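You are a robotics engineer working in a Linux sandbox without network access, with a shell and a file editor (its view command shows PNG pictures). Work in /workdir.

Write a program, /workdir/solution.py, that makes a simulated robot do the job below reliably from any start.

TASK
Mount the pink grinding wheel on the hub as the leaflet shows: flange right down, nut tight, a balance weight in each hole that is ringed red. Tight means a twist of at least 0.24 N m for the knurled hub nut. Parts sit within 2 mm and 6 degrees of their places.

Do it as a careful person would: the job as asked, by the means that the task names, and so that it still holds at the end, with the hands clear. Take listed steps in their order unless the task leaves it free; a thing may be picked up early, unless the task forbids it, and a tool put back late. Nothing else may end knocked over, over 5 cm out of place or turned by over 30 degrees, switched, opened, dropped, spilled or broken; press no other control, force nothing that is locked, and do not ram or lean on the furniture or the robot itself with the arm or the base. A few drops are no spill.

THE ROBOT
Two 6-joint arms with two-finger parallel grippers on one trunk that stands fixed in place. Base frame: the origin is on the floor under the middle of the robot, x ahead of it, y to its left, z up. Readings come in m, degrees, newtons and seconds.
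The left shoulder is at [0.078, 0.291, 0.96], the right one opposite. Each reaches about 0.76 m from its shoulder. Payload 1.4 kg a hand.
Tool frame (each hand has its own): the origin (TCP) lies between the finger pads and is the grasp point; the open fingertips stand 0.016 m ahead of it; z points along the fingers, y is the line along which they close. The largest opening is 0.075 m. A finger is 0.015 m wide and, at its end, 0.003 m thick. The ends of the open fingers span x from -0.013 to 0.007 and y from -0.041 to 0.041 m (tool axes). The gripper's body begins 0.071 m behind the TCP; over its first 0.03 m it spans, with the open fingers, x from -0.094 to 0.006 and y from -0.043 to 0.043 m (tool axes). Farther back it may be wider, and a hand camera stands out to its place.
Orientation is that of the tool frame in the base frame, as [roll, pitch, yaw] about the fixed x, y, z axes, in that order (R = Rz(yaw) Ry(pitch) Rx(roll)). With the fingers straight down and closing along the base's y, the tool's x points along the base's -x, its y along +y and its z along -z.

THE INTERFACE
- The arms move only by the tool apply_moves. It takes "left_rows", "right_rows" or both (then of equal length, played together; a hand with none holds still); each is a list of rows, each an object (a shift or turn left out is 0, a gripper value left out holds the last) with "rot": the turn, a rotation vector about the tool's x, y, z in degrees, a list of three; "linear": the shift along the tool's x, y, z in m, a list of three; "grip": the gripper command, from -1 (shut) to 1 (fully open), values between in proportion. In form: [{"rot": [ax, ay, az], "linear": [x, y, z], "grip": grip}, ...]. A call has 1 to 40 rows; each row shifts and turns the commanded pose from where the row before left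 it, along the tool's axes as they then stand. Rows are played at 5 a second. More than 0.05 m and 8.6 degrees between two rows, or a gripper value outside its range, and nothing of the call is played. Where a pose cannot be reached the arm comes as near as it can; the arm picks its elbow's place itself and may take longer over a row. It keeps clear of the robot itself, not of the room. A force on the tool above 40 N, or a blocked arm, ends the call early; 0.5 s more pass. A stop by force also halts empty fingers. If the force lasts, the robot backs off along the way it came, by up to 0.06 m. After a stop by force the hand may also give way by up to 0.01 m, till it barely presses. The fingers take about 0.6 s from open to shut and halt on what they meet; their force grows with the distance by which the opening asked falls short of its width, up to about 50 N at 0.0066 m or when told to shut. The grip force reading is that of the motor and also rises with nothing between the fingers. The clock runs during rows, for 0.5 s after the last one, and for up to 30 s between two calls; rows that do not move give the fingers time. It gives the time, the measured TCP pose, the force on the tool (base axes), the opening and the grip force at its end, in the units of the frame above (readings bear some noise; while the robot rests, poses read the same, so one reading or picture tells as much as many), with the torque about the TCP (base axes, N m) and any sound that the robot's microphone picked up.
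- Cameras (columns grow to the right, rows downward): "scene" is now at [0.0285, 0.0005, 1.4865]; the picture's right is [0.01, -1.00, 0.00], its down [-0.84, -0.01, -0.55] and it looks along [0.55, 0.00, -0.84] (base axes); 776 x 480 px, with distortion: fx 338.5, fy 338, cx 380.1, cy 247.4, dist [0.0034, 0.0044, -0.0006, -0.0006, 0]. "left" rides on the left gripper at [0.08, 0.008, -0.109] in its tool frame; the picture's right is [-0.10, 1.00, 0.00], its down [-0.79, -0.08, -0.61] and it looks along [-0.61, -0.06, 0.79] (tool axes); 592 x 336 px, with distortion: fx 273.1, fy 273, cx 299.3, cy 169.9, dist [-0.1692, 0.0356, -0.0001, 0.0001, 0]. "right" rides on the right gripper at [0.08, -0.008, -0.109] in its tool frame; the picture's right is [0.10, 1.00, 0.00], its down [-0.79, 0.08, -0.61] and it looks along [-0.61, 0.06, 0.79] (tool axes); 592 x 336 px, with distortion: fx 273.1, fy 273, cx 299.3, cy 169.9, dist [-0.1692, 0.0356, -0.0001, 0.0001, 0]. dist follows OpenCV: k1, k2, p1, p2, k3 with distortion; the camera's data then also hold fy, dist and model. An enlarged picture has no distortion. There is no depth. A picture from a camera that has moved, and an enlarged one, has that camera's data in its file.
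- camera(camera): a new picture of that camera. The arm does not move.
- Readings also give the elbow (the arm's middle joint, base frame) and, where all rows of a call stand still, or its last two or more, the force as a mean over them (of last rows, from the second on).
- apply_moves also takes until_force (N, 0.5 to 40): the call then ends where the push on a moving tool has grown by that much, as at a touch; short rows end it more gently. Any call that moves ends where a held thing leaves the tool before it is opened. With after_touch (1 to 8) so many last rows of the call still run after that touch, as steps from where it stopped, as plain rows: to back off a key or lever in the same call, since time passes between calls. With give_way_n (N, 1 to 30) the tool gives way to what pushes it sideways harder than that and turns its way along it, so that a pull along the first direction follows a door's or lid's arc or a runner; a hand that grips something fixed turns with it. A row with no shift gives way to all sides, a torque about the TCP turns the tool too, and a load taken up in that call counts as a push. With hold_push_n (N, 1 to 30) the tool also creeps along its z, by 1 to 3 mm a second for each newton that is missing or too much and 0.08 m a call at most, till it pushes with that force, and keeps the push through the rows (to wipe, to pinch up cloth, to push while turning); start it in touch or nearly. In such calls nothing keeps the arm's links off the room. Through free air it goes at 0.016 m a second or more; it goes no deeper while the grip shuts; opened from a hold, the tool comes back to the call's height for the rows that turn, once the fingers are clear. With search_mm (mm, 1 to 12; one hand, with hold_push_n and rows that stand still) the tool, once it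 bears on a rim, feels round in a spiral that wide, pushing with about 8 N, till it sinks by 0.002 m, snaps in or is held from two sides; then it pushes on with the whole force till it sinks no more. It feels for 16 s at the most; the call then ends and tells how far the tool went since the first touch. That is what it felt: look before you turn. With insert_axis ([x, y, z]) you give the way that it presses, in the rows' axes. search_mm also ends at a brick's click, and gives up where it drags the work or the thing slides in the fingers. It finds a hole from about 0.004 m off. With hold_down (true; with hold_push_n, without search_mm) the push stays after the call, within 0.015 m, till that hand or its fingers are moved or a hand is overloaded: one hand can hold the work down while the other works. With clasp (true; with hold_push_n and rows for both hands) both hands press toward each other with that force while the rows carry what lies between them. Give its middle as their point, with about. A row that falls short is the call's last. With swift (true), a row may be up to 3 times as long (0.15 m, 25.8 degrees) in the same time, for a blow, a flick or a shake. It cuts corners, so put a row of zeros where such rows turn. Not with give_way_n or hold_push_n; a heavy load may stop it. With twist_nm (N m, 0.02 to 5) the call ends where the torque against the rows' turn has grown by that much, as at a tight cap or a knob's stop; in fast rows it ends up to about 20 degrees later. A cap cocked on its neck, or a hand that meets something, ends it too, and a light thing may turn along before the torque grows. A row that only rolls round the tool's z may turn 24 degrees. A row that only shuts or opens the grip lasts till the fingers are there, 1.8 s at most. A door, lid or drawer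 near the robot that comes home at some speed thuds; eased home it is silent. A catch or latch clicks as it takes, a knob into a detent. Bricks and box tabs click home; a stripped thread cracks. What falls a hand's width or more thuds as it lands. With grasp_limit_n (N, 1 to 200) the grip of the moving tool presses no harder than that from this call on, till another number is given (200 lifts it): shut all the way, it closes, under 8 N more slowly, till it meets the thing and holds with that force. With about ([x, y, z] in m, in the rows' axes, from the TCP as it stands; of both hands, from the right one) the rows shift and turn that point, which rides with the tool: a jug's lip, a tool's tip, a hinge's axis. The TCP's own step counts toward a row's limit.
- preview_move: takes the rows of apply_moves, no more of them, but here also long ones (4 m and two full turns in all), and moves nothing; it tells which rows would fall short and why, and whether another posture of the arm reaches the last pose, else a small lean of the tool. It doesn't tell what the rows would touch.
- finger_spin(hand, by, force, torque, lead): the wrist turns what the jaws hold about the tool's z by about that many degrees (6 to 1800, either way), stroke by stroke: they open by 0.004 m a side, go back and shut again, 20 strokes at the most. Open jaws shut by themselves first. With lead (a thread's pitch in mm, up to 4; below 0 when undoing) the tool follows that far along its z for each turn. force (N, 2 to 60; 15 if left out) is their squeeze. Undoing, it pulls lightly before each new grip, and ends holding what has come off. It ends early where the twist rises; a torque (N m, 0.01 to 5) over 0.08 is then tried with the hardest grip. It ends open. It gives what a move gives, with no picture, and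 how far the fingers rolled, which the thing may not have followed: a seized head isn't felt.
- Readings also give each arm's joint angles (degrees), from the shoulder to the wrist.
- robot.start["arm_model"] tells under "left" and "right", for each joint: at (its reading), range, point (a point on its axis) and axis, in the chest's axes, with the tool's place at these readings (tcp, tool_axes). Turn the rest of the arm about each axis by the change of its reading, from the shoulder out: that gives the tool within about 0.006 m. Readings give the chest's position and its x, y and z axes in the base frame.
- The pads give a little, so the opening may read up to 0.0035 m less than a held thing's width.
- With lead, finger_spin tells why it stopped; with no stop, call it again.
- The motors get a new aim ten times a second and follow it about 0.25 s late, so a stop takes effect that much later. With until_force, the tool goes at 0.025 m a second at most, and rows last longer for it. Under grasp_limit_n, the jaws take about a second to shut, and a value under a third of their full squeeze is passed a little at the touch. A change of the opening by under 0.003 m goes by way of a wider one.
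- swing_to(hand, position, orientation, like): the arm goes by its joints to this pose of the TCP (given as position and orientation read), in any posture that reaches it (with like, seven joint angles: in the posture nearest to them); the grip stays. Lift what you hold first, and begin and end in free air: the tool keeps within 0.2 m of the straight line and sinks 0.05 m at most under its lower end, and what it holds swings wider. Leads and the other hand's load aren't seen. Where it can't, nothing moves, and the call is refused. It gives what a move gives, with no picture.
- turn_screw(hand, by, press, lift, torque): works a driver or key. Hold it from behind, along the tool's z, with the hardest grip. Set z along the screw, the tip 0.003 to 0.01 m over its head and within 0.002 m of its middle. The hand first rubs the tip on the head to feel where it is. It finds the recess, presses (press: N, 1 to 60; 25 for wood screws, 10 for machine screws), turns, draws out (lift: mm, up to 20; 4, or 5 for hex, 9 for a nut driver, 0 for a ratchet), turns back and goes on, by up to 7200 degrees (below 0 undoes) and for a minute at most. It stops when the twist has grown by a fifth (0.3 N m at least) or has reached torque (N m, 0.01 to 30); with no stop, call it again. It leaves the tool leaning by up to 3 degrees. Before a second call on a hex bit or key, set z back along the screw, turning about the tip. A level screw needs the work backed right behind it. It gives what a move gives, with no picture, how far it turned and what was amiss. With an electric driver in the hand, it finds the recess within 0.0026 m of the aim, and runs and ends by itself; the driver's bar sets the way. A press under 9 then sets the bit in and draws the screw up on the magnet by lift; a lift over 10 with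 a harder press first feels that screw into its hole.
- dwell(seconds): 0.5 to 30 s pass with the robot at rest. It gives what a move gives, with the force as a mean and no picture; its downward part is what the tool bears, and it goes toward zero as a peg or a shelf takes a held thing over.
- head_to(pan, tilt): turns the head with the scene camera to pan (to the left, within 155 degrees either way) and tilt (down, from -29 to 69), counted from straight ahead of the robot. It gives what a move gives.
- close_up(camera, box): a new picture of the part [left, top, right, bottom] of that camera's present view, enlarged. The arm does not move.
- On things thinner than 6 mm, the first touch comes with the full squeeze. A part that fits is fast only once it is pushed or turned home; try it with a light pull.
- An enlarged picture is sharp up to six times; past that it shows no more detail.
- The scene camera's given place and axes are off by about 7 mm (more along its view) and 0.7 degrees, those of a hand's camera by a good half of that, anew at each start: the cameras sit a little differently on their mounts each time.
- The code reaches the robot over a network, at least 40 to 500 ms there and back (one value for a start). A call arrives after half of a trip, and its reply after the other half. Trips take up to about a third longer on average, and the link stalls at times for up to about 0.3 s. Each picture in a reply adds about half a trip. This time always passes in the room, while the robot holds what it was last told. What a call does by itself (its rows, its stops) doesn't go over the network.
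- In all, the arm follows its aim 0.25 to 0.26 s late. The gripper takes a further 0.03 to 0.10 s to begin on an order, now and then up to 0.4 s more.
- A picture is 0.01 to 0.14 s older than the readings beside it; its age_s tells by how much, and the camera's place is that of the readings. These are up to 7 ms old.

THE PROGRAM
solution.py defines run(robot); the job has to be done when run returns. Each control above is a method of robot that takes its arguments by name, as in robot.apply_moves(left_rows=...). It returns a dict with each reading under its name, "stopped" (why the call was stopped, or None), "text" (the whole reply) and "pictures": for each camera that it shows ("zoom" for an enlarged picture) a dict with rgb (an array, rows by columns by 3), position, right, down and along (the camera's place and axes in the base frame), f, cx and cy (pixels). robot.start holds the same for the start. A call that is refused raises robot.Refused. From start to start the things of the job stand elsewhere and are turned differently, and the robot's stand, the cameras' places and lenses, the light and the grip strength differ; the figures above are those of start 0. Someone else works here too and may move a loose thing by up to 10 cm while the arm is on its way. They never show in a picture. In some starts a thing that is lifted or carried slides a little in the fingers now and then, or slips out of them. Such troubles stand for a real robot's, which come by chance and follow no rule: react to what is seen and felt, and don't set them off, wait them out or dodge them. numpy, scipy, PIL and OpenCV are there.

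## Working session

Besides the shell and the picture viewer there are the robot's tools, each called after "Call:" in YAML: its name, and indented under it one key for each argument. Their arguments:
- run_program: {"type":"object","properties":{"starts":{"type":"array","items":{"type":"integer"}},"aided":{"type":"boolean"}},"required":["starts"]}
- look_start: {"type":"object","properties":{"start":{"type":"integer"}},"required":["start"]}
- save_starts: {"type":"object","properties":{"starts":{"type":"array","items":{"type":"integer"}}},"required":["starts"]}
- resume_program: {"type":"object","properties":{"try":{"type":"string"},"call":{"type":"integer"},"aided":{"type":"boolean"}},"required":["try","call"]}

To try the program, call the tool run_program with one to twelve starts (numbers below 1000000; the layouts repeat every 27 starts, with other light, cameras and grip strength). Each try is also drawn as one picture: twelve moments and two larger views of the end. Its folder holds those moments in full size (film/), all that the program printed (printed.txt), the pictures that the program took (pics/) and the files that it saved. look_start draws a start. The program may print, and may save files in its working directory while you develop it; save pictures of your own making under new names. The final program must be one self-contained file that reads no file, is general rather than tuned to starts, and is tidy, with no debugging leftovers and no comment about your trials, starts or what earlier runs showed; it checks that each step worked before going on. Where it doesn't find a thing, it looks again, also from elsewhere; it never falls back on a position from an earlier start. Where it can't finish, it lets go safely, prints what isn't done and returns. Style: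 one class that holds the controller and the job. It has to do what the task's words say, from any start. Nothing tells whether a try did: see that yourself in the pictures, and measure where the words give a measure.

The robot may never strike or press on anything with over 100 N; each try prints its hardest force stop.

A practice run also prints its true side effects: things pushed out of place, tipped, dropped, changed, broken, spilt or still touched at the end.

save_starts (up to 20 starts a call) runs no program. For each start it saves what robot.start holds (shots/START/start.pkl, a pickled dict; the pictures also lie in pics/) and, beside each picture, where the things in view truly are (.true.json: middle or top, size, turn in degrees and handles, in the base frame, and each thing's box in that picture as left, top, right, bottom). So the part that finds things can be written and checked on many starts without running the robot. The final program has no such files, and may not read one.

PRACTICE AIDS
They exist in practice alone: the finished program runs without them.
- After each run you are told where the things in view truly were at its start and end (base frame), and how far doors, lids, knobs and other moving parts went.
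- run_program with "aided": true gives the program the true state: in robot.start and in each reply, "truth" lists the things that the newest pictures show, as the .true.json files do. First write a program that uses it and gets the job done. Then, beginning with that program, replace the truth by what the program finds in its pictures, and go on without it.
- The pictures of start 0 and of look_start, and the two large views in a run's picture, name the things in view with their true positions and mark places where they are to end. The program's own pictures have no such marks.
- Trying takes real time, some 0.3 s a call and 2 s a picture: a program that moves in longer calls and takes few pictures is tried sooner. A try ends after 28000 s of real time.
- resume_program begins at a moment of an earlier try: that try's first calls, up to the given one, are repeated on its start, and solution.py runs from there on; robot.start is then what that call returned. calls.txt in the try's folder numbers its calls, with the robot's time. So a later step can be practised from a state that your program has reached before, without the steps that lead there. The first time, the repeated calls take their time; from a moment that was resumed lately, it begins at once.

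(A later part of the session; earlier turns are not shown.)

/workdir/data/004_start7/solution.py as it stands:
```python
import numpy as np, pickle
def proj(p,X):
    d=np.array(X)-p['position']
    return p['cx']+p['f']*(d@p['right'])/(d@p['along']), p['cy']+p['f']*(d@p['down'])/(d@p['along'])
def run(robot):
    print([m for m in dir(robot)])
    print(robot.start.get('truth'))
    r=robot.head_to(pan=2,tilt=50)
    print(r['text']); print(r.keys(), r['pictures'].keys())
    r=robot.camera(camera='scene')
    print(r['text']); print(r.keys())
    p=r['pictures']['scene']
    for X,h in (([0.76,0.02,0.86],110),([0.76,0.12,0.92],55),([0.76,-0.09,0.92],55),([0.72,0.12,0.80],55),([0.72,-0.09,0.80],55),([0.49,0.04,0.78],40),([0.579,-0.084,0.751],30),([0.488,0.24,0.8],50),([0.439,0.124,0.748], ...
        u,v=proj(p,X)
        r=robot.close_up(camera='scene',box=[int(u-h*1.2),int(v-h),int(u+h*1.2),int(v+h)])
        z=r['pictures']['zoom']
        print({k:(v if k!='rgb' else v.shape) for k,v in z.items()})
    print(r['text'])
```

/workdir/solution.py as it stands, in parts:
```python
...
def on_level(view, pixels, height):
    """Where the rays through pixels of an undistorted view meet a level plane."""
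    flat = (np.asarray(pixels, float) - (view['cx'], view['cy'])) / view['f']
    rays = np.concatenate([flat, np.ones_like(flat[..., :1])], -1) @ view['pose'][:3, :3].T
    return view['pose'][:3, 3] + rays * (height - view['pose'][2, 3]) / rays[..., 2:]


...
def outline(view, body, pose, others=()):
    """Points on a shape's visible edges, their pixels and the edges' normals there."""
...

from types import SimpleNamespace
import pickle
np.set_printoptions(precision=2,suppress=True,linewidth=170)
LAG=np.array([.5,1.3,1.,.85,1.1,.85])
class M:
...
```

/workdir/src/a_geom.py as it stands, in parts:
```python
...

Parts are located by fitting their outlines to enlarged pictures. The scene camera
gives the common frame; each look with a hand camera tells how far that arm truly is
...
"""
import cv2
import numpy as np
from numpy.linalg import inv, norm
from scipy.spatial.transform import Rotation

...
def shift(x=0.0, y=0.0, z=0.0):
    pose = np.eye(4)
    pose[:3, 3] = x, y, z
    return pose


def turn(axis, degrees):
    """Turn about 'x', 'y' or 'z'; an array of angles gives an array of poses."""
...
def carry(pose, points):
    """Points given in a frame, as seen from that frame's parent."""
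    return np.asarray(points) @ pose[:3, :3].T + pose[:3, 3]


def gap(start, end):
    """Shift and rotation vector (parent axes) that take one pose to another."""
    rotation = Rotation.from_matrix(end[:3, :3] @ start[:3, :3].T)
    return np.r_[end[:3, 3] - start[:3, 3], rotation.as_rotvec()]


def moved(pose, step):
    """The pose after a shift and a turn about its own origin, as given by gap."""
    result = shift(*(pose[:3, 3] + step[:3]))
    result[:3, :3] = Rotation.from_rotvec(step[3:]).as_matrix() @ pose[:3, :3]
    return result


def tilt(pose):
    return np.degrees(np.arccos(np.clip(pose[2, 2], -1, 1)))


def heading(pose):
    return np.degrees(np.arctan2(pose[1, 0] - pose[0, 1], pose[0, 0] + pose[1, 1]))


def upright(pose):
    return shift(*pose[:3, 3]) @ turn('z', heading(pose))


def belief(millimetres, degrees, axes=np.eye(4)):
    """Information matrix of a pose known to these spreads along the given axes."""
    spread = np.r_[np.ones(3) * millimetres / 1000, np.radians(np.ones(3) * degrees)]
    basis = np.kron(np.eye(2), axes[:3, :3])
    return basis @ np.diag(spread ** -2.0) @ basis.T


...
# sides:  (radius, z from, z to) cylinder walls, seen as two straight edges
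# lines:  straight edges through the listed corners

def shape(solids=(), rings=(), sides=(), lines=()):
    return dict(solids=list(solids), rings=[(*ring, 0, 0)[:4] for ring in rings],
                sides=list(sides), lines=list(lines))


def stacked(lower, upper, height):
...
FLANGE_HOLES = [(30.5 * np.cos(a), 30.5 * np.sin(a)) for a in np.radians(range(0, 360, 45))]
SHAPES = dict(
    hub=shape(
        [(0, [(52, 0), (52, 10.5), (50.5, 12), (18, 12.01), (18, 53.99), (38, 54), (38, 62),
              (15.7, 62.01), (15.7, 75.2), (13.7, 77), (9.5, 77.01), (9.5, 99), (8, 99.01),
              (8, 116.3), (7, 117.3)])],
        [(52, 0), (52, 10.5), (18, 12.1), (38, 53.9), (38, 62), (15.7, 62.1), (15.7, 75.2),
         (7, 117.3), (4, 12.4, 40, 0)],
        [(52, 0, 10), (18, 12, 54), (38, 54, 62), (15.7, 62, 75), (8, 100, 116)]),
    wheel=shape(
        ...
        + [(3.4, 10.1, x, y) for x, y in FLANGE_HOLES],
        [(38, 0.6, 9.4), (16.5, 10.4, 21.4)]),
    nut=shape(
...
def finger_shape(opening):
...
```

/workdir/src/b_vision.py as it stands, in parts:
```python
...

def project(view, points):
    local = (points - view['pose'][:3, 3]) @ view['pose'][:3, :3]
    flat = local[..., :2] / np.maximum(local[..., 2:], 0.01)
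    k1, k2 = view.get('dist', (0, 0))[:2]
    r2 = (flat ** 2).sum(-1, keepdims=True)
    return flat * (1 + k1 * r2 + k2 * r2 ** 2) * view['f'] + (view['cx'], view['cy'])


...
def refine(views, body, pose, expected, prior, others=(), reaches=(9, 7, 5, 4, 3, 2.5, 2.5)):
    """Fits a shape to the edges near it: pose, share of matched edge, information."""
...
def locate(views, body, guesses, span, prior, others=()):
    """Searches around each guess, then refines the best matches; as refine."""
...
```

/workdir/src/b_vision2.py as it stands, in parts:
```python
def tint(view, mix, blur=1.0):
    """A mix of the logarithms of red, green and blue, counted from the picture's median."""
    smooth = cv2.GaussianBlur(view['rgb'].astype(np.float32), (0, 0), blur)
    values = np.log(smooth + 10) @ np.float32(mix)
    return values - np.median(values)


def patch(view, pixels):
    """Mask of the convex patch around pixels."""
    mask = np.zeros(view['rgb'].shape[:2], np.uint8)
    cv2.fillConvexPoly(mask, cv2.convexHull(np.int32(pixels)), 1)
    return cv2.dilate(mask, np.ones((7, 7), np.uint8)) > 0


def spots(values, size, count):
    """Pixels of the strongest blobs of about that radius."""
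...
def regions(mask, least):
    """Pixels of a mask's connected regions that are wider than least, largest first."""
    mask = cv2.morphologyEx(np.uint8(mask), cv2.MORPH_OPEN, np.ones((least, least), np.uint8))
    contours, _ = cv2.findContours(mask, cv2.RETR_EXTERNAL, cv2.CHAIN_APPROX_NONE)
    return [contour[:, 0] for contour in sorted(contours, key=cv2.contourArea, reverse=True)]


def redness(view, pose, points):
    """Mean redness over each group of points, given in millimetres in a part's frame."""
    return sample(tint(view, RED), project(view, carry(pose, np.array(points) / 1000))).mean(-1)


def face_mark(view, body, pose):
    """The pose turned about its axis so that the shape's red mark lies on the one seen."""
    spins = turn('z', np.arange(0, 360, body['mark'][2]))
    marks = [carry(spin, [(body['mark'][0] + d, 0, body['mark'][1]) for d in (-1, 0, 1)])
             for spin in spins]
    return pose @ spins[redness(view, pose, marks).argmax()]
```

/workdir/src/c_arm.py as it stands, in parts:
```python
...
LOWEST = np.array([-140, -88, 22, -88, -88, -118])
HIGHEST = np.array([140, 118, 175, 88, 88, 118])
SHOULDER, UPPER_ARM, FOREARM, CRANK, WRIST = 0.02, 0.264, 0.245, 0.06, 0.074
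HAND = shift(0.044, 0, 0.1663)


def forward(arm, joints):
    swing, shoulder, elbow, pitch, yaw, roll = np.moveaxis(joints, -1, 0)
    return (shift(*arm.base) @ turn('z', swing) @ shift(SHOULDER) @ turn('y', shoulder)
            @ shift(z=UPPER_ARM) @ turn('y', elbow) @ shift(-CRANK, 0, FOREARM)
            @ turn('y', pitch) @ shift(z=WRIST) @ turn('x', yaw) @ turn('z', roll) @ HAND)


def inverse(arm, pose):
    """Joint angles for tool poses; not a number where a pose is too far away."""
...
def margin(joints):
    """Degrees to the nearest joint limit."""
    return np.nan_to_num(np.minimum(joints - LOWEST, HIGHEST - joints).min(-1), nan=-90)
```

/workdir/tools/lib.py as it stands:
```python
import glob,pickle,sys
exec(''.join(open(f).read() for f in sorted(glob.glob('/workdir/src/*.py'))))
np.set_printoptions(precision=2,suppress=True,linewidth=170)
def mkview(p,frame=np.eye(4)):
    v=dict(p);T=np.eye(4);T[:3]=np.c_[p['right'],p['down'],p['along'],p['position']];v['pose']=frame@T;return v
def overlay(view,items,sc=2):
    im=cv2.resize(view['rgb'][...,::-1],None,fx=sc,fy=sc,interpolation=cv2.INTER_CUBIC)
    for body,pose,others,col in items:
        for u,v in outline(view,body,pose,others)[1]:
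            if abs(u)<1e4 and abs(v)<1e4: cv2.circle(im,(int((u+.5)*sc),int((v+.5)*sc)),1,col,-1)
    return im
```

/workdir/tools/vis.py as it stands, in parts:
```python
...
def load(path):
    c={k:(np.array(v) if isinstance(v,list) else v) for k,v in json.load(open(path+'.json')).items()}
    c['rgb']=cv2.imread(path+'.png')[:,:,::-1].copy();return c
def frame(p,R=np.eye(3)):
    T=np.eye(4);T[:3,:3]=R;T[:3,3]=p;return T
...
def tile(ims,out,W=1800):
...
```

```bash
cd /workdir; python3 - <<'EOF'
s=open('src/a_geom.py').read()
s=s.replace('''import cv2
import numpy''','''from types import SimpleNamespace

import cv2
import numpy''')
s=s.replace('''# lines:  straight edges through the listed corners

def shape(solids=(), rings=(), sides=(), lines=()):
    return dict(solids=list(solids), rings=[(*ring, 0, 0)[:4] for ring in rings],
                sides=list(sides), lines=list(lines))
''','''# lines:  straight edges through the listed corners
# mark:   (x, z, degrees between its possible places) the red mark that shows the flat

def shape(solids=(), rings=(), sides=(), lines=(), mark=None):
    return dict(solids=list(solids), rings=[(*ring, 0, 0)[:4] for ring in rings],
                sides=list(sides), lines=list(lines), mark=mark)
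''')
s=s.replace("(15.7, 62, 75), (8, 100, 116)]),","(15.7, 62, 75), (8, 100, 116)],\n        mark=(42, 12.4, 2)),")
s=s.replace("[(38, 0.6, 9.4), (16.5, 10.4, 21.4)]),","[(38, 0.6, 9.4), (16.5, 10.4, 21.4)],\n        mark=(13, 22, 45)),")
s=s.replace('''    return np.asarray(points) @ pose[:3, :3].T + pose[:3, 3]''','''    if pose.ndim > 2:
        return points @ np.swapaxes(pose[..., :3, :3], -1, -2) + pose[..., None, :3, 3]
    return np.asarray(points) @ pose[:3, :3].T + pose[:3, 3]''')
open('src/a_geom.py','w').write(s)
s=open('src/b_vision.py').read()
s=s.replace('''def project(view, points):''','''RED, BLUE, YELLOW, WHITE = (1, -2, 1), (-1, 0, 1), (-1, 3, -2), (-2, 0, 3)    # see tint


def as_view(picture, frame=np.eye(4)):
    pose = np.eye(4)
    pose[:3] = np.transpose([picture[key] for key in ('right', 'down', 'along', 'position')])
    return dict(picture, pose=inv(frame) @ pose)


def project(view, points):''')
open('src/b_vision.py','w').write(s+open('src/b_vision2.py').read())
EOF
rm src/b_vision2.py
cat > /tmp/t.py <<'EOF'
exec(open('/workdir/tools/lib.py').read())
import time
CUES=dict(hub=(BLUE,50,20,.03),wheel=(BLUE,35,74,.04),flange=(RED,6,10,.04),nut=(BLUE,15,12,.012),weight=(YELLOW,7,15,.01))
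CR=shape([(0,[(70,0),(70,44)])])
N={'pink grinding wheel':'wheel','wheel flange':'flange','knurled hub nut':'nut','balance weight':'weight','small beech block':'hub'}
ims=[]
for f in sorted(glob.glob('data/over/*.pkl')):
    o=pickle.load(open(f,'rb'));v=mkview(o['over']);z=.74;res=[];t0=time.time()
    for kind in CUES:
      for t,p in o['zooms']:
        if N[t['name']]!=kind: continue
        w=mkview(p);c=np.array(t['centre'])+([.058,.21,0] if kind=='hub' else 0);body=SHAPES[kind];span=CUES[kind][3]+.015
        g=shift(c[0],c[1],z);oth=[]
        gs=[g]
        if kind=='wheel': oth=[(CR,g)];gs=[g@shift(z=.074)@turn('z',a)@turn('y',90) for a in range(-90,90,12)]
        if kind=='flange': gs=[g@turn('z',a) for a in range(0,45,9)]
        pr=belief(20,(1.5,1.5,30)) if kind in('hub','wheel','flange') else belief((20,20,4),2)
        P,q,I=locate([w],body,gs,span,pr,oth)
        if body['mark']:
            P=face_mark(w,body,P);P,q,I=refine([w],body,P,P,pr)
        if kind=='hub': z=P[2,3]
        ex=''
        if kind=='flange':
            r=redness(w,P,[[(x+5.2*np.cos(a),y+5.2*np.sin(a),10) for a in range(6)] for x,y in FLANGE_HOLES]);ex='%d %s'%((heading(P)-t['yaw']+270)%360-180,np.round(r,1)[[3,6]])+' %.1f'%np.delete(r,[3,6]).max()
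        if kind=='hub': ex='%.1f'%heading(P)
        res.append(f"{kind[:2]} {q:.2f} {np.round((P[:3,3]-[c[0],c[1],.814 if kind=='wheel' else .74])*1000).astype(int)} {ex}")
        if f.endswith(('/1.pkl','/4.pkl')) : ims.append(overlay(w,[(body,P,oth,(0,255,0))],1)[40:440,180:600])
    print(f[10:-4],' '.join(res),round(time.time()-t0))
cv2.imwrite('/tmp/a.png',np.vstack([np.hstack(ims[i:i+4]) for i in range(0,12,4)]))
EOF
python3 /tmp/t.py
```

```text
1 wh 0.91 [ 8  9 -4]  fl 0.84 [ 5  6 -1] 0 [1.  0.9] -0.0 nu 0.70 [ 6  7 -6]  we 0.63 [ 5  6 -1]  we 0.65 [ 5  6 -3]  1
12 wh 0.88 [ 0 11 -3]  fl 0.86 [-2 10 -4] 0 [1. 1.] -0.0 nu 0.74 [-2 10  0]  we 0.70 [-2  9 -2]  we 0.71 [-2 10 -2]  1
2 wh 0.86 [ 2  1 -1]  fl 0.85 [ 1  0 -1] 0 [0.7 0.8] -0.0 nu 0.70 [ 2  1 -2]  we 0.75 [ 1  0 -1]  we 0.74 [ 2 -1 -3]  1
20 wh 0.89 [ 10   2 -13]  fl 0.80 [ 11   2 -11] 0 [1.1 1.1] -0.0 nu 0.57 [3 1 0]  we 0.64 [ 6  2 -3]  we 0.65 [ 7  3 -4]  1
21 wh 0.82 [ 2 11 20]  fl 0.87 [ 4 11 20] 0 [1.  0.8] 0.0 nu 0.64 [10 10  5]  we 0.73 [23  9  2]  we 0.74 [15  6  2]  1
23 wh 0.76 [ 12  -7 -22]  fl 0.79 [  9 -11 -22] 0 [0.8 0.9] 0.0 nu 0.59 [  3 -11  -6]  we 0.59 [ 0 -8 -2]  we 0.61 [-4 -7 -2]  1
3 wh 0.91 [ -1   9 -20]  fl 0.80 [  0   7 -14] 0 [1.1 1. ] -0.0 nu 0.62 [-6  2 -2]  we 0.69 [-5  6 -2]  we 0.67 [-5  8 -2]  1
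4 wh 0.83 [-3  4  2]  fl 0.83 [1 4 1] 0 [0.7 0.7] 0.0 nu 0.79 [ 0  2 -3]  we 0.72 [0 2 0]  we 0.76 [2 1 0]  1
5 wh 0.88 [15  5  9]  fl 0.83 [13  6  6] -1 [1.1 1.1] -0.0 nu 0.55 [15  7  2]  we 0.66 [15  8  0]  we 0.69 [14  7  0]  1
6 wh 0.78 [20 -3 12]  fl 0.81 [17 -4 12] 0 [0.7 0.7] 0.0 nu 0.80 [22  0  0]  we 0.76 [21 -3  1]  we 0.74 [21 -6  1]  1
8 wh 0.89 [20 -4  0]  fl 0.83 [21 -6  4] 0 [0.9 0.9] -0.0 nu 0.55 [22 -7 -1]  we 0.67 [21 -7 -1]  we 0.76 [23 -8 -1]  1
9 wh 0.88 [  7 -15  -1]  fl 0.85 [ -6 -19   6] 0 [0.9 1. ] 0.1 nu 0.61 [  0 -15   0]  we 0.81 [ -2 -15   0]  we 0.74 [ -3 -16   0]  1Traceback (most recent call last):
  File "/tmp/t.py", line 29, in <module>
    cv2.imwrite('/tmp/a.png',np.vstack([np.hstack(ims[i:i+4]) for i in range(0,12,4)]))
                             ~~~~~~~~~^^^^^^^^^^^^^^^^^^^^^^^^^^^^^^^^^^^^^^^^^^^^^^^^
    return _nx.concatenate(arrs, 0, dtype=dtype, casting=casting)
           ~~~~~~~~~~~~~~~^^^^^^^^^^^^^^^^^^^^^^^^^^^^^^^^^^^^^^^
ValueError: all the input array dimensions except for the concatenation axis must match exactly, but along dimension 1, the array at index 0 has size 1680 and the array at index 2 has size 840
```

View /tmp/a.png

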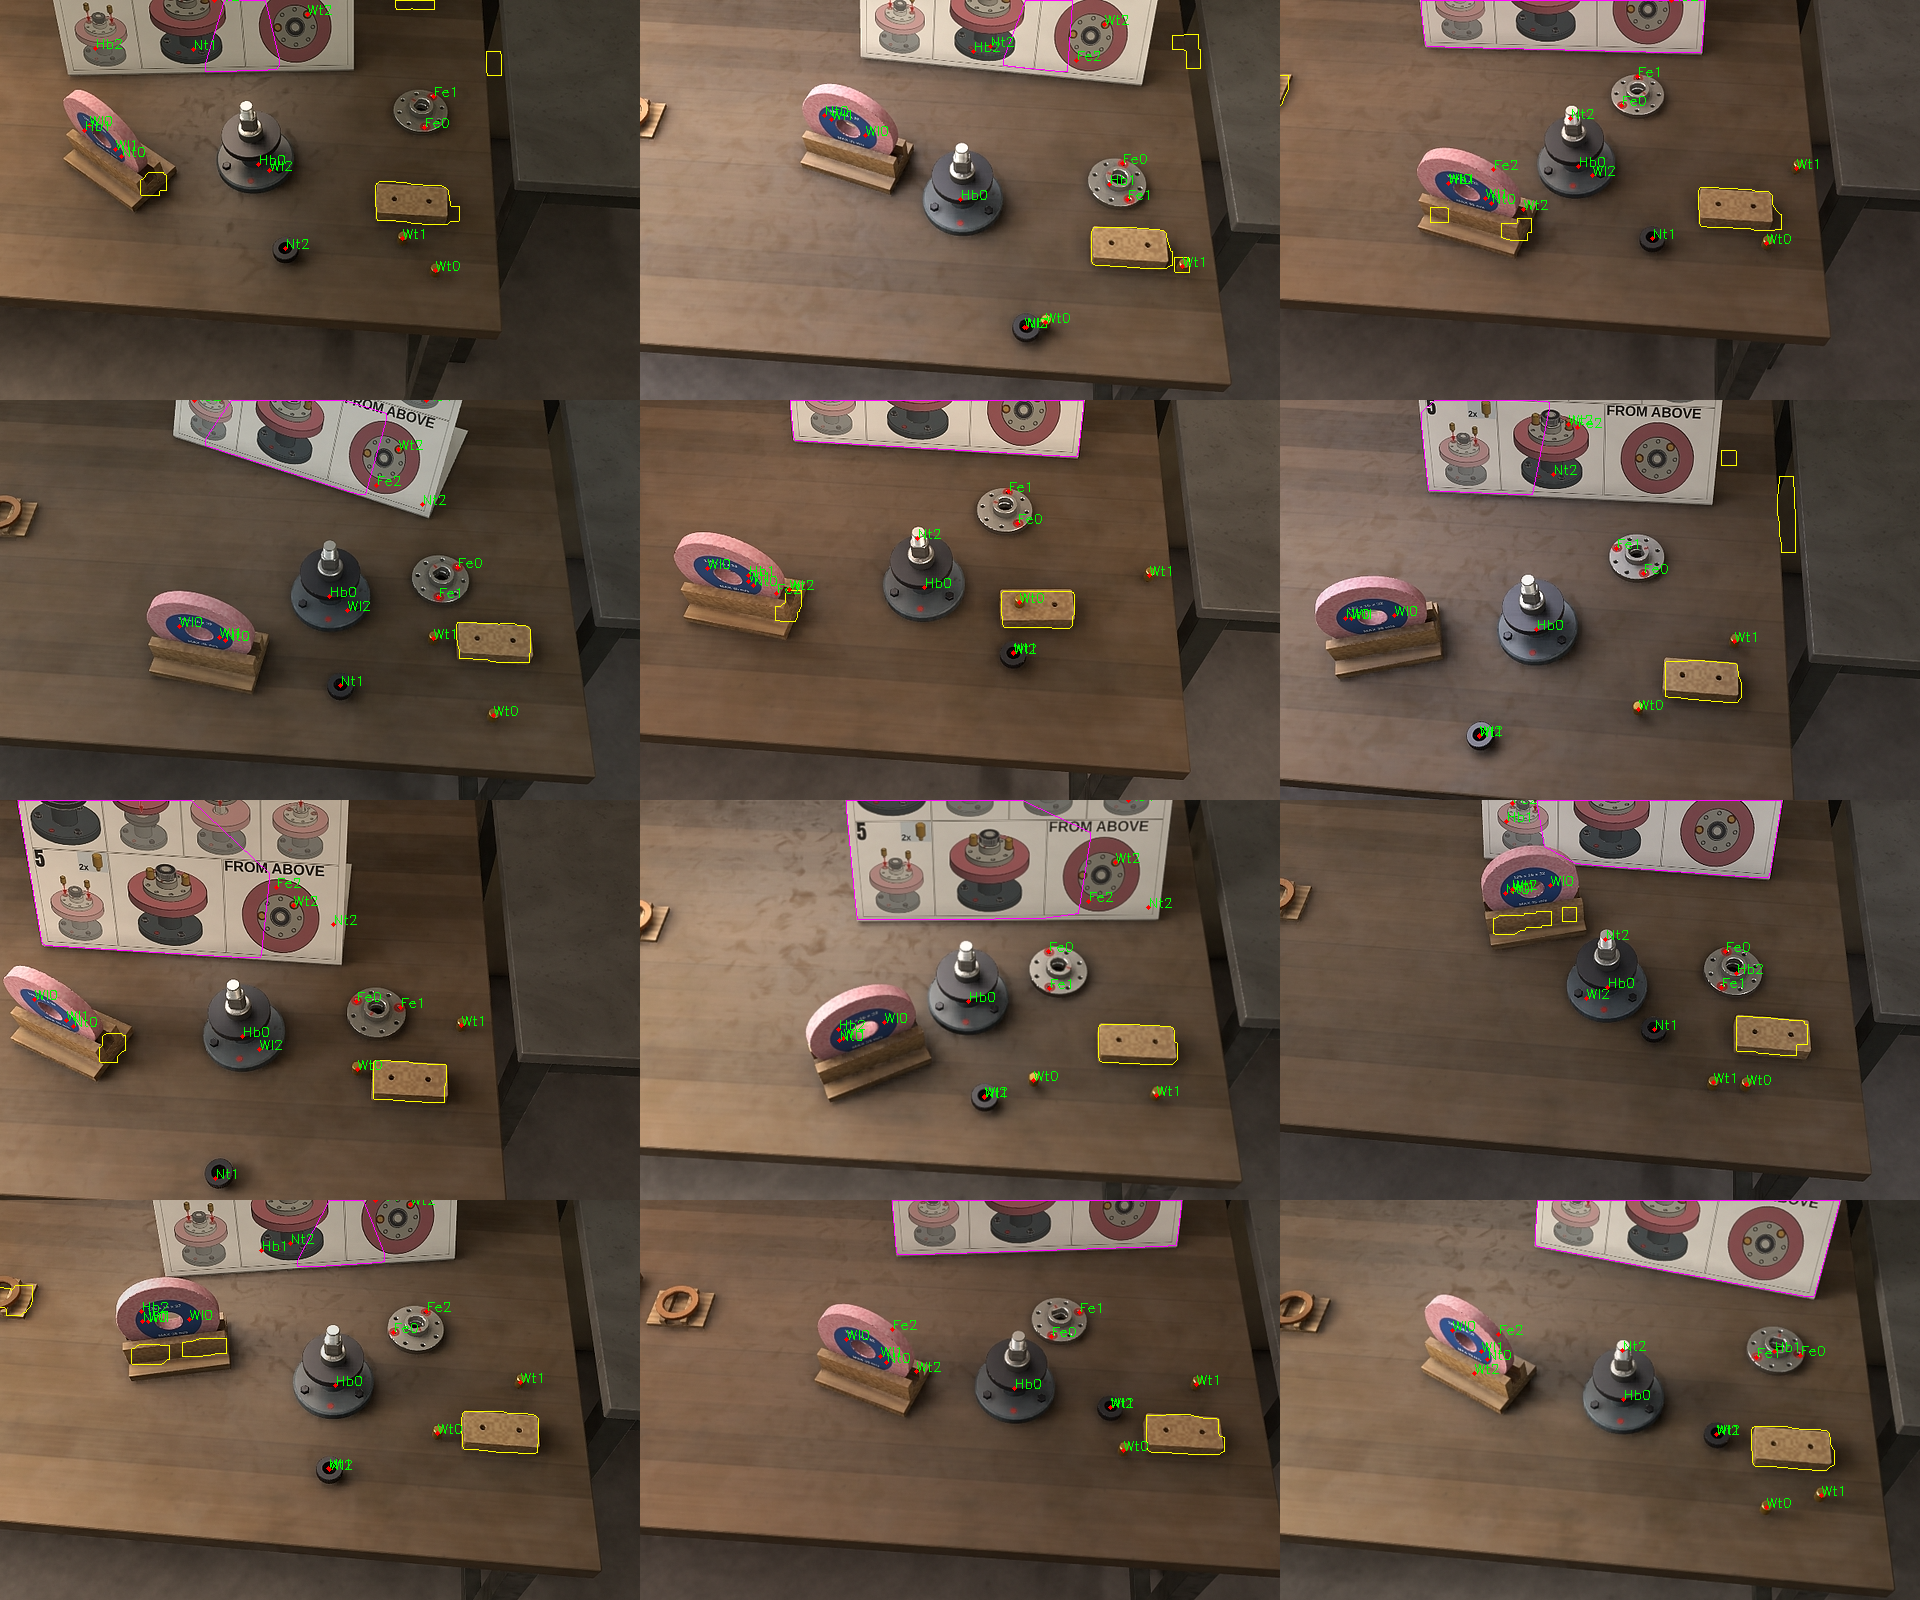

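```bash
cd /workdir; cat >> src/c_arm.py <<'EOF'

def jacobian(arm, joints, point=np.eye(4)):
    """How a frame riding on the tool shifts and turns for a degree of each joint."""
    poses = forward(arm, joints + np.vstack([np.zeros(6), np.eye(6) * 0.01])) @ point
    return np.transpose([gap(poses[0], pose) * 100 for pose in poses[1:]])


def leaning(azimuth, lean):
    """Tool pointing down, its fingertips swung by lean towards azimuth."""
    return turn('z', azimuth) @ turn('y', 180 - lean)


def finger_sections(opening):
    """Corners of cuts across both fingers, from tip to root, in the tool frame."""
    return np.array([[[(x, side * (opening * 500 + t), z) for x in (slant, 5) for t in (0, thick)]
                      for z, slant, thick in ((16.5, -8, 3), (4, -18, 5), (-6, -25, 6.6),
                                              (-25, -37, 14), (-50, -54, 25), (-71, -70, 25))]
                     for side in (-1, 1)]) / 1000


def hand_points(opening):
    """Points on the fingers, the gripper's body, the wrist and the camera."""
    boxes = [((-94, -44, 6), (-45, 0, 45), (-71, -105)),
             ((-80, -44, -8), (-38, 38), (-135, -170, -205)),
             ((45, 70, 97), (-22, 22), (-95, -125))]
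    corners = [np.stack(np.meshgrid(*box), -1).reshape(-1, 3) / 1000 for box in boxes]
    return np.vstack([finger_sections(opening).reshape(-1, 3), *corners])


def part_points(body):
    """Points on the outside of a shape."""
    return np.array([(r * np.cos(a), r * np.sin(a), z) for r, z in body['solids'][0][1]
                     for a in np.radians(range(0, 360, 30))]) / 1000


def posts_of(body, pose):
    """Upright posts (x, y, radius, top) that cover a shape."""
    if abs(pose[2, 2]) > 0.95:
        return [(*pose[:2, 3], r / 1000, pose[2, 3] + pose[2, 2] * z / 1000)
                for r, z in dict(body['solids'][0][1]).items()]
    return [(x, y, 0.004, z) for x, y, z in carry(pose, part_points(body)) if z >= pose[2, 3]]


def clearance(points, posts):
    """Least distance from each set of points to the posts; below zero inside one."""
    least = np.ones(points.shape[:-2])
    for x, y, radius, top in posts:
        aside = np.hypot(points[..., 0] - x, points[..., 1] - y) - radius
        least = np.minimum(least, np.maximum(aside, points[..., 2] - top).min(-1))
    return least

EOF
cat > src/d_class.py <<'EOF'

# ---------------------------------------------------------------- the job

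PARTS = ('wheel', 'flange', 'nut', 'first weight', 'second weight')
# Colour, radius and height of the blob that betrays a part, and how far off its axis that lies.
CUES = dict(hub=(BLUE, 0.05, 0.02, 0.05), wheel=(BLUE, 0.035, 0.074, 0.05),
            flange=(RED, 0.006, 0.01, 0.04), nut=(BLUE, 0.015, 0.012, 0.015),
            weight=(YELLOW, 0.007, 0.015, 0.012))
CRADLE = shape([(0, [(70, -74), (70, -30)])])    # from the middle of the wheel standing in it
BENCH_HEIGHT = 0.75    # where the search for the hub begins
MATCHED = 0.45    # least share of a shape's edges that counts as seeing it


def kind(name):
    return name.split()[-1]


class WheelMounter:
    """Controller and job. A step that fails raises RuntimeError and is tried afresh."""

    def __init__(self, robot):
        self.robot, self.state = robot, robot.start
        self.scene = as_view(robot.start['pictures']['scene'])
        self.arms = [self.describe(name) for name in ('left', 'right')]
        self.shapes = {name: SHAPES[kind(name)] for name in ('hub', *PARTS)}
        self.poses = {}
        self.mounted = []
        self.bench = BENCH_HEIGHT
        self.clutter = []

    def describe(self, name):
        points = np.add(self.state['arm_model'][name]['point'], self.state['chest position'])
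        arm = SimpleNamespace(
            name=name, base=np.r_[points[0, :2], points[1, 2]],
            zero=np.zeros(6), offset=np.eye(4), sightings=[],    # true pose against readings
            lag=np.array([0.5, 1.2, 1.0, 1.1, 1.2, 1.0]), sag=np.zeros(6),    # friction, load
            doubt=np.tile(np.eye(2) * 0.1, (6, 1, 1)),    # covariance of sag and lag
            kick=np.zeros((2, 6)),    # learnt extra for a tap, backwards and forwards
            held=None, hold=None)    # the part in the hand, and its pose in the tool frame
        arm.command = self.joints(arm)
        arm.lens = as_view(self.robot.start['pictures'][name], self.reading(arm))
        return arm

    # ------------------------------------------------------------ moving

    def reading(self, arm):
        pose = shift(*self.state[arm.name + '_position'])
        angles = self.state[arm.name + '_orientation']
        pose[:3, :3] = Rotation.from_euler('xyz', angles, degrees=True).as_matrix()
        return pose

    def joints(self, arm):
        return inverse(arm, self.reading(arm))

    def opening(self, arm):
        return self.state[arm.name + '_grip_width']

    def tool(self, arm, joints=None):
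        """Where the tool truly is, now or at the given joint readings."""
        return arm.offset @ forward(arm, (self.joints(arm) if joints is None else joints) + arm.zero)

    def joints_for(self, arm, pose):
        return inverse(arm, inv(arm.offset) @ pose) - arm.zero

    def play(self, arm, commands, **options):
        """Sends one row for each of the commanded joint angles."""
        commands = np.clip(np.vstack([arm.command, commands]), LOWEST + 0.5, HIGHEST - 0.5)
        poses = forward(arm, commands)
        steps = [gap(np.eye(4), inv(a) @ b) for a, b in zip(poses, poses[1:])]
        rows = [dict(linear=step[:3].tolist(), rot=np.degrees(step[3:]).tolist()) for step in steps]
        for first in range(0, len(rows), 40):
            self.state = self.robot.apply_moves(**{arm.name + '_rows': rows[first:first + 40]},
                                                **options)
            if self.state['stopped']:
                arm.command = self.joints(arm) + arm.sag
                raise RuntimeError(f"the {arm.name} arm was stopped: {self.state['stopped']}")
        arm.command = commands[-1]

    def glide(self, arm, commands, speed=1.0):
        """Runs the command through the given joint angles at an even pace."""
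        commands = np.vstack([arm.command, commands])
        fine = np.vstack([np.linspace(a, b, 12) for a, b in zip(commands, commands[1:])])
        poses = forward(arm, fine)
        steps = np.array([gap(a, b) for a, b in zip(poses, poses[1:])])
        way = np.maximum(norm(steps[:, :3], axis=1) / 0.035, norm(steps[:, 3:], axis=1) / 0.13)
        way = np.r_[0, np.cumsum(np.maximum(way, np.abs(np.diff(fine, axis=0)).max(1) / 9))]
        marks = np.linspace(0, way[-1], int(way[-1] / speed) + 3)[1:]
        self.play(arm, np.transpose([np.interp(marks, way, joint) for joint in fine.T]))

    def follow(self, arm, path, speed=1.0, learn=True):
        """Takes the joints along a path, the command leading by what friction holds back."""
        start = self.joints(arm)
        path = np.vstack([start, path])
        if np.isnan(path).any():
            raise RuntimeError(f'the {arm.name} arm does not reach')
        commands = []
        for a, b in zip(path, path[1:]):
            ways = np.sign(b - a) * (np.abs(b - a) > 0.1)
            lead = arm.sag + arm.lag * ways
            commands += [a + lead, b + lead]
        self.glide(arm, commands, speed)
        if learn:
            self.learn(arm, self.joints(arm) - path[-2])

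    def learn(self, arm, travel):
        """Updates sag and lag from how far the joints that moved stayed behind."""
        behind = arm.command - self.joints(arm)
        for j in range(6):
            arm.doubt[j] += np.eye(2) * (0.003 + 0.001 * np.abs(travel).sum())
            if abs(travel[j]) > 0.5:
                row = np.array([1, np.sign(travel[j])])
                gain = arm.doubt[j] @ row / (row @ arm.doubt[j] @ row + 0.03)
                surprise = behind[j] - row @ (arm.sag[j], arm.lag[j])
                arm.sag[j] += gain[0] * surprise
                arm.lag[j] = np.clip(arm.lag[j] + gain[1] * surprise, 0.2, 3)
                arm.doubt[j] -= np.outer(gain, row @ arm.doubt[j])

    def tap(self, arm, step):
        """Moves stuck joints by a fraction of a degree with one short pulse of the command."""
        before, ways = self.joints(arm), np.sign(step)
        side = np.int32(step > 0), np.arange(6)
        rest = before + arm.sag
        pulse = ways * (1.4 * arm.lag + arm.kick[side]) + 2.2 * step
        self.play(arm, [rest, rest + pulse, rest, rest], swift=True)
        missed = (step - self.joints(arm) + before) * ways
        stuck = missed > 0.8 * np.abs(step)
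        arm.kick[side] = np.clip(arm.kick[side] + np.clip(1.2 * missed + 0.15 * stuck, -0.4, 0.4),
                                 -1, 1.5)

    def settle(self, arm, goal, point=np.eye(4), across=1.0, upward=1.5, angle=1.5):
        """Brings a frame riding on the tool to within these millimetres and degrees of goal."""
        scale = 1 / np.r_[across / 1000, across / 1000, upward / 1000, np.radians([angle] * 3)]
        for _ in range(12):
            joints = self.joints(arm)
            error = gap(self.tool(arm) @ point, goal) * scale
            if np.abs(error).max() < 1:
                return True
            slopes = jacobian(arm, joints + arm.zero, point) * scale[:, None]
            step = self.easiest_step(slopes, error, joints + arm.sag, arm.lag)
            if not step.any():
                break
            if np.abs(step).max() > 0.9:
                self.follow(arm, joints + step * (np.abs(step) > 0.4), 0.4)
            else:
                self.tap(arm, step)
        return False

    @staticmethod
    def easiest_step(slopes, error, joints, lag):
        """The joint step that cancels an error with the fewest and the finest joints."""
        options = []
        for used in np.ndindex(*[2] * 6):
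            part = slopes * used
            step = np.linalg.solve(part.T @ part + np.eye(6) * 0.05, part.T @ error)
            scatter = norm(part, axis=0) * (ROUGHNESS + 0.15 * np.minimum(np.abs(step), 1))
            command = joints + step + np.sign(step) * (lag + 0.5)
            if not ((command > HIGHEST) & (step > 0) | (command < LOWEST) & (step < 0)).any():
                options.append((np.hypot(norm(error - part @ step), norm(scatter)), step))
        return min(options, key=lambda option: option[0])[1]

    def straight(self, arm, pose, speed=0.4, learn=True):
        """Moves the tool to a pose along a straight line."""
        start = self.tool(arm)
        step = gap(start, pose)
        shares = np.linspace(0, 1, int(norm(step[:3]) / 0.04) + 2)[1:]
        path = self.joints_for(arm, np.array([moved(start, step * share) for share in shares]))
        self.follow(arm, path, speed, learn)

    def posts(self, *without):
        """All that is in the way, as upright posts; the bench is a very wide one."""
        return [(0, 0, 9, self.bench), *self.clutter] + [
            post for name, pose in self.poses.items() if name not in without
            for post in posts_of(self.shapes[name], pose)]

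    def travel(self, arm, goal):
        """Goes to joint angles by the lowest way that keeps hand and load clear of things."""
        start, points = self.joints(arm), hand_points(self.opening(arm))
        if arm.held:
            points = np.vstack([points, carry(arm.hold, part_points(self.shapes[arm.held]))])
        ways = []
        for first, second in np.ndindex(6, 6):
            path = np.array([start, start + RAISE * first, goal + RAISE * second, goal])
            fine = np.vstack([np.linspace(*path[i:i + 2], n) for i, n in enumerate((5, 30, 5))])
            room = clearance(carry(self.tool(arm, fine), points), self.posts(arm.held))
            wanted = np.minimum(0.04, np.minimum(room[0] + 0.001 * norm(fine - start, axis=1),
                                                 room[-1] + 0.001 * norm(fine - goal, axis=1)))
            ways.append((1000 * (wanted - room).max() + first + second,
                         path[[False, first > 0, second > 0, True]]))
        self.follow(arm, min(ways, key=lambda way: way[0])[1], 0.7 if arm.held else 1)

    def park(self, arm):
        aside = np.array([np.sign(arm.base[1]) * 50, -5, 85, 80, 0, 0])
        if np.abs(self.joints(arm) - aside).max() > 8:
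            self.travel(arm, aside)

    def grip(self, arm, opening, force=200):
        """Sets the opening; at zero the fingers shut with at most that force."""
        rows = [dict(grip=min(opening / 0.0375 - 1, 1)), {}]
        self.state = self.robot.apply_moves(**{arm.name + '_rows': rows}, grasp_limit_n=force)

EOF
cat > src/e_look.py <<'EOF'
    # ------------------------------------------------------------ looking

    def zoom(self, arm, middle, radius):
        """Enlarged view of a ball around middle, by an arm's camera or (None) the scene's."""
        whole = dict(arm.lens, pose=self.tool(arm) @ arm.lens['pose']) if arm else self.scene
        size = np.array(whole['rgb'].shape[1::-1])
        depth = max((middle - whole['pose'][:3, 3]) @ whole['pose'][:3, 2], 0.05)
        half = size * np.clip(radius * whole['f'] / depth / size[1], 1 / 12, 0.45)
        centre = np.clip(project(whole, middle), half, size - half)
        box = np.r_[centre - half, centre + half].round().astype(int).tolist()
        picture = self.robot.close_up(camera=arm.name if arm else 'scene', box=box)
        view = dict(picture['pictures']['zoom'], pose=whole['pose'])
        view['fingers'] = np.zeros(size[::-1], np.uint8)
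        for hand in [arm] if arm else self.arms:
            for finger in carry(self.tool(hand), finger_sections(self.opening(hand))):
                for cuts in zip(finger, finger[1:]):
                    view['fingers'] |= patch(view, project(view, np.vstack(cuts)))
        return view

    def zoom_on(self, arm, name, pose, span):
        points = carry(pose, part_points(self.shapes[name]))
        middle = (points.min(0) + points.max(0)) / 2
        return self.zoom(arm, middle, norm(points - middle, axis=1).max() + span)

    def overview(self, pan=0):
        """Parks the arms and pictures the part of the bench that they can reach."""
        for arm in self.arms:
            self.park(arm)
        self.state = self.robot.head_to(pan=pan, tilt=55)
        self.scene = as_view(self.robot.camera(camera='scene')['pictures']['scene'])
        return self.zoom(None, np.array([0.5, 0.05, self.bench]), 0.3)

    def restings(self, name):
        """Poses in which a part may rest over a point of the bench, the usual ones first."""
        spins = turn('z', np.arange(0, 360, 12))
        return dict(
            hub=[[turn('z', 180)]],
            wheel=[shift(z=0.074) @ spins[:15] @ turn('y', 90), [shift(z=0.008)]],
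            flange=[spins[:4]],
            nut=[[np.eye(4)]],
            weight=[[np.eye(4)], spins @ shift(-0.014, 0, 0.006) @ turn('y', 90)])[kind(name)]

    def examine(self, name, view, pixel):
        """Fits a part at a spot of the overview: its pose and the share of edges matched."""
        _, _, height, span = CUES[kind(name)]
        body, spot = self.shapes[name], on_level(view, pixel, self.bench + height)
        close = self.zoom(None, spot, 1.9 * span)
        prior = belief((30, 30, 4) if span < 0.02 else 30, (1.5, 1.5, 30))
        fits = []
        for restings in self.restings(name):
            guesses = [shift(*spot[:2], self.bench) @ resting for resting in restings]
            cradled = name == 'wheel' and tilt(guesses[0]) > 45
            others = [(CRADLE, shift(*guesses[0][:3, 3]))] * cradled
            pose, matched, _ = locate([close], body, guesses, span, prior, others)
            if body['mark']:
                pose = face_mark(close, body, pose)
                pose, matched, _ = refine([close], body, pose, upright(pose), prior)
            fits.append((pose, matched))
        return max(fits, key=lambda fit: fit[1])

    def find(self, name, view):
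        """Looks for a part among the blobs of its colour that nothing known explains."""
        colour, radius, _, _ = CUES[kind(name)]
        values = tint(view, colour) * ~self.leaflet(view)
        for other, pose in self.poses.items():
            values *= ~patch(view, project(view, carry(pose, part_points(self.shapes[other]))))
        for pixel in spots(values, radius * view['f'] / 0.85, 4):
            pose, matched = self.examine(name, view, pixel)
            if matched > MATCHED:
                self.poses[name] = pose
                return True
        return False

    @staticmethod
    def leaflet(view):
        """Mask of the white card that stands behind the work."""
        white = tint(view, WHITE, 3)[:len(view['rgb']) // 2]
        return patch(view, regions(white > 0.7 * np.percentile(white, 99), 3)[0])

    def survey(self):
        """Finds the hub, the parts that are still loose and whatever else is in the way."""
        self.poses = {name: pose for name, pose in self.poses.items()
                      if name in ('hub', *self.mounted)}
        for pan in (0, 20, -20):
            view = self.overview(pan)
            for name in self.shapes:
                if name not in self.poses and self.find(name, view) and name == 'hub':
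                    self.bench = self.poses['hub'][2, 3]
            if len(self.poses) == len(self.shapes):
                break
        card = self.leaflet(view)
        foot = [(u, np.flatnonzero(card[:, u])[-1]) for u in np.flatnonzero(card.any(0))[::20]]
        self.clutter = [(x + 0.025 + height / 3, y, 0.03, self.bench + height + 0.04)
                        for x, y, _ in on_level(view, foot, self.bench)
                        for height in (0, 0.08, 0.16, 0.24)]
        for block in regions((tint(view, YELLOW, 2) > 0.22) & ~card, 15)[:1]:
            self.clutter += [(x, y, 0.004, z)
                             for x, y, z in on_level(view, block[::9], self.bench + 0.022)]
        if 'wheel' in self.poses and tilt(self.poses['wheel']) > 45:
            self.cradle = self.poses['wheel']
        self.clutter += [(x, y, 0.028, self.bench + 0.044) for x, y, _ in
                         carry(self.cradle, [(0, y, 0) for y in (-0.05, -0.017, 0.017, 0.05)])]

    def spy(self, arm, name, guess, span, degrees=3, others=()):
        """A part's pose as a camera sees it near the guess, or None."""
        body, prior = self.shapes[name], belief(span * 1000, degrees, guess)
        view = self.zoom_on(arm, name, guess, span)
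        pose, matched, _ = locate([view], body, [guess], span, prior, others)
        return pose if matched > MATCHED else None

    def calibrate(self, arm):
        """Learns from the fingers where the camera sits, and from the hub where the arm is."""
        self.grip(arm, 0.075)
        hub = self.poses['hub']
        azimuths, leans = np.meshgrid(np.arange(-90, 91, 5), (20, 30, 40))
        poses = shift(*hub[:3, 3] + (0, 0, 0.06)) @ leaning(azimuths, leans) @ shift(0.03, 0, -0.17)
        options = self.joints_for(arm, poses).reshape(-1, 6)
        for roll in (-30, 30):
            goal = options[(np.minimum(margin(options), 15) - abs(options[:, 5] - roll)).argmax()]
            self.travel(arm, goal)
            if not arm.sightings:
                self.find_fingers(arm)
            seen = self.spy(arm, 'hub', hub, 0.05, 6)
            seen = seen if seen is None else self.spy(arm, 'hub', seen, 0.005, 6)
            if seen is not None:
                self.reconcile(arm, seen, hub)
        if not arm.sightings:
            raise RuntimeError(f'the {arm.name} camera does not find the hub')

    def find_fingers(self, arm):
        tool = self.tool(arm)
        view = self.zoom(arm, carry(tool, (-0.01, 0, -0.01)), 0.036)
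        view.pop('fingers')
        seen, matched, _ = locate([view], finger_shape(self.opening(arm)), [tool], 0.025,
                                  belief(10, 0.1))
        if matched < MATCHED:
            raise RuntimeError(f'the {arm.name} camera does not show its fingers')
        arm.lens['pose'] = inv(seen) @ view['pose']

    def reconcile(self, arm, seen, known):
        """Fits the arm's joint zeros and place to all its sightings of things known."""
        arm.sightings.append((self.joints(arm), inv(self.tool(arm)) @ seen, known))
        scale = 1 / np.r_[[0.002] * 3, np.radians([0.6] * 3)]

        def misfit(x):
            return np.concatenate([x[:6] / 2, x[6:] / 0.015] + [
                gap(shift(*x[6:]) @ forward(arm, joints + x[:6]) @ relative, pose) * scale
                for joints, relative, pose in arm.sightings])

        best = least_squares(misfit, np.zeros(9)).x
        arm.zero, arm.offset = best[:6], shift(*best[6:])

EOF
python3 - <<'EOF'
s=open('src/a_geom.py').read()
s=s.replace("from scipy.spatial","from scipy.optimize import least_squares\nfrom scipy.spatial")
open('src/a_geom.py','w').write(s)
s=open('src/c_arm.py').read()
s=s.replace("HAND = shift(0.044, 0, 0.1663)\n","""HAND = shift(0.044, 0, 0.1663)
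RAISE = np.array([0, -5, 1, 0, 0, 0])    # lifts the hand by about 4 cm
ROUGHNESS = np.array([0.05, 0.13, 0.16, 0.04, 0.04, 0.1])    # scatter of the smallest steps
""")
open('src/c_arm.py','w').write(s)
EOF
cat > tools/dev.py <<'EOF'

# ======== dev hooks
import pickle,time,traceback,os
np.set_printoptions(precision=2,suppress=True,linewidth=200)
_LOG=[None];_N=[0];_M=[None];_FITS=[]
def log(*a):
    if _LOG[0] is None: _LOG[0]=open('log.txt','w')
    print(f'[{_N[0]} t{_M[0].state["t"] if _M[0] else 0}]',*a,file=_LOG[0],flush=True)
def mm(step): return np.r_[step[:3]*1000,np.degrees(step[3:])].round(1)
class _Count:
    def __init__(s,r): s.r=r;s.start=r.start;s.Refused=r.Refused
    def __getattr__(s,n):
        def f(**k):
            _N[0]+=1
            r=getattr(s.r,n)(**k)
            extra=[l for l in r.get('text','').split('\n') if l and not l.startswith(('t:','left_','right_','chest','head pan'))]
            if extra and n not in('close_up','camera'): log('TEXT',n,extra)
            if r.get('truth'): s.truth=r['truth']
            return r
        return f
_init=WheelMounter.__init__
def _i(self,robot):
    _LOG[0]=None;_N[0]=0;_init(self,_Count(robot));_M[0]=self
WheelMounter.__init__=_i
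_locate=locate
def locate(views,body,guesses,span,prior,others=()):
    r=_locate(views,body,guesses,span,prior,others)
    nm=([k for k,v in _M[0].shapes.items() if v is body]+['x'])[0].split()[-1]
    log('  fit',nm,'q %.2f'%r[1],'d',mm(gap(guesses[0],r[0])),'at',(r[0][:3,3]*1000).round(1),'tilt %.1f'%tilt(r[0]))
    ims=[]
    for v in views:
        im=v['rgb'][...,::-1].copy()
        for P,c in((guesses[0],(255,0,255)),(r[0],(0,255,0))):
            for u,w in outline(v,body,P,others)[1][::(3 if c[0] else 1)]:
                if 0<=u<im.shape[1]-1 and 0<=w<im.shape[0]-1: im[int(w):int(w)+2,int(u):int(u)+2]=c
        ims.append(cv2.resize(im,(592,336)) if len(views)>1 else im)
    cv2.imwrite('fit%04d_%s.jpg'%(_N[0],nm),np.hstack(ims))
    if KEEP: pickle.dump(([{k:x for k,x in v.items() if k not in('toned','edges')} for v in views],body,guesses,span,prior,others),open('fit%04d_%s.pkl'%(_N[0],nm),'wb'))
    return r
KEEP=False
def _wrap(name,after=None,before=None):
    f=getattr(WheelMounter,name,None)
    if f is None: return
    def g(self,*a,**k):
        b=before(self,*a,**k) if before else None
        r=f(self,*a,**k)
        if after: after(self,r,b,*a,**k)
        return r
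    setattr(WheelMounter,name,g)
_wrap('tap',lambda s,r,b,arm,step:log('    tap',step,'got',s.joints(arm)-b),lambda s,arm,step:s.joints(arm))
_wrap('follow',lambda s,r,b,arm,path,*a,**k:log('    follow',arm.name[0],len(np.atleast_2d(path)),s.joints(arm).round(0),'err',s.joints(arm)-np.atleast_2d(path)[-1],'sag',arm.sag.round(1),'lag',arm.lag.round(1)))
_wrap('settle',lambda s,r,b,arm,goal,point=np.eye(4),*a,**k:log('  settle',r,_N[0]-b,'calls, left',mm(gap(s.tool(arm)@point,goal))),lambda *a,**k:_N[0])
_wrap('grip',lambda s,r,b,arm,*a,**k:log('  grip',a,s.opening(arm),s.state[arm.name+'_grasp_force']))
_wrap('reconcile',lambda s,r,b,arm,*a:log('  reconcile',arm.zero,arm.offset[:3,3]*1000,'res',[mm(gap(s.tool(arm,q)@x,p)) for q,x,p in arm.sightings]))
for _n in('survey','calibrate','pick','place','mount','screw','recover','restage','verify'):
    _wrap(_n,None,lambda s,*a,_n=_n,**k:log(_n.upper(),[getattr(x,'name',x) for x in a if not isinstance(x,np.ndarray)]))
EOF
cat > tools/build.sh <<'EOF'
#!/bin/bash
# build.sh            -> final solution.py
# build.sh dev [e.py] -> with logging hooks (and an experiment's run())
cd /workdir
if [ "$1" = dev ]; then cat src/*.py tools/dev.py $2 > solution.py; else cat src/*.py > solution.py; fi
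python3 -c "import ast;ast.parse(open('solution.py').read())"
EOF
chmod +x tools/build.sh
cat > /tmp/e.py <<'EOF'
def run(robot):
    m=WheelMounter(robot);m.survey()
    for a in m.arms:
        m.calibrate(a)
        T=m.tool(a)
        for d in ((0,0,-.03),(.004,0,0),(0,.002,0),(-.001,-.001,0),(0,0,-.004),(.001,0,0),(0,0,.03)):
            T=shift(*d)@T
            m.settle(a,T,across=.3)
            m.spy(a,'hub',m.poses['hub'],.01)
        m.park(a)
EOF
tools/build.sh dev /tmp/e.py
```

```text
(no output)
```

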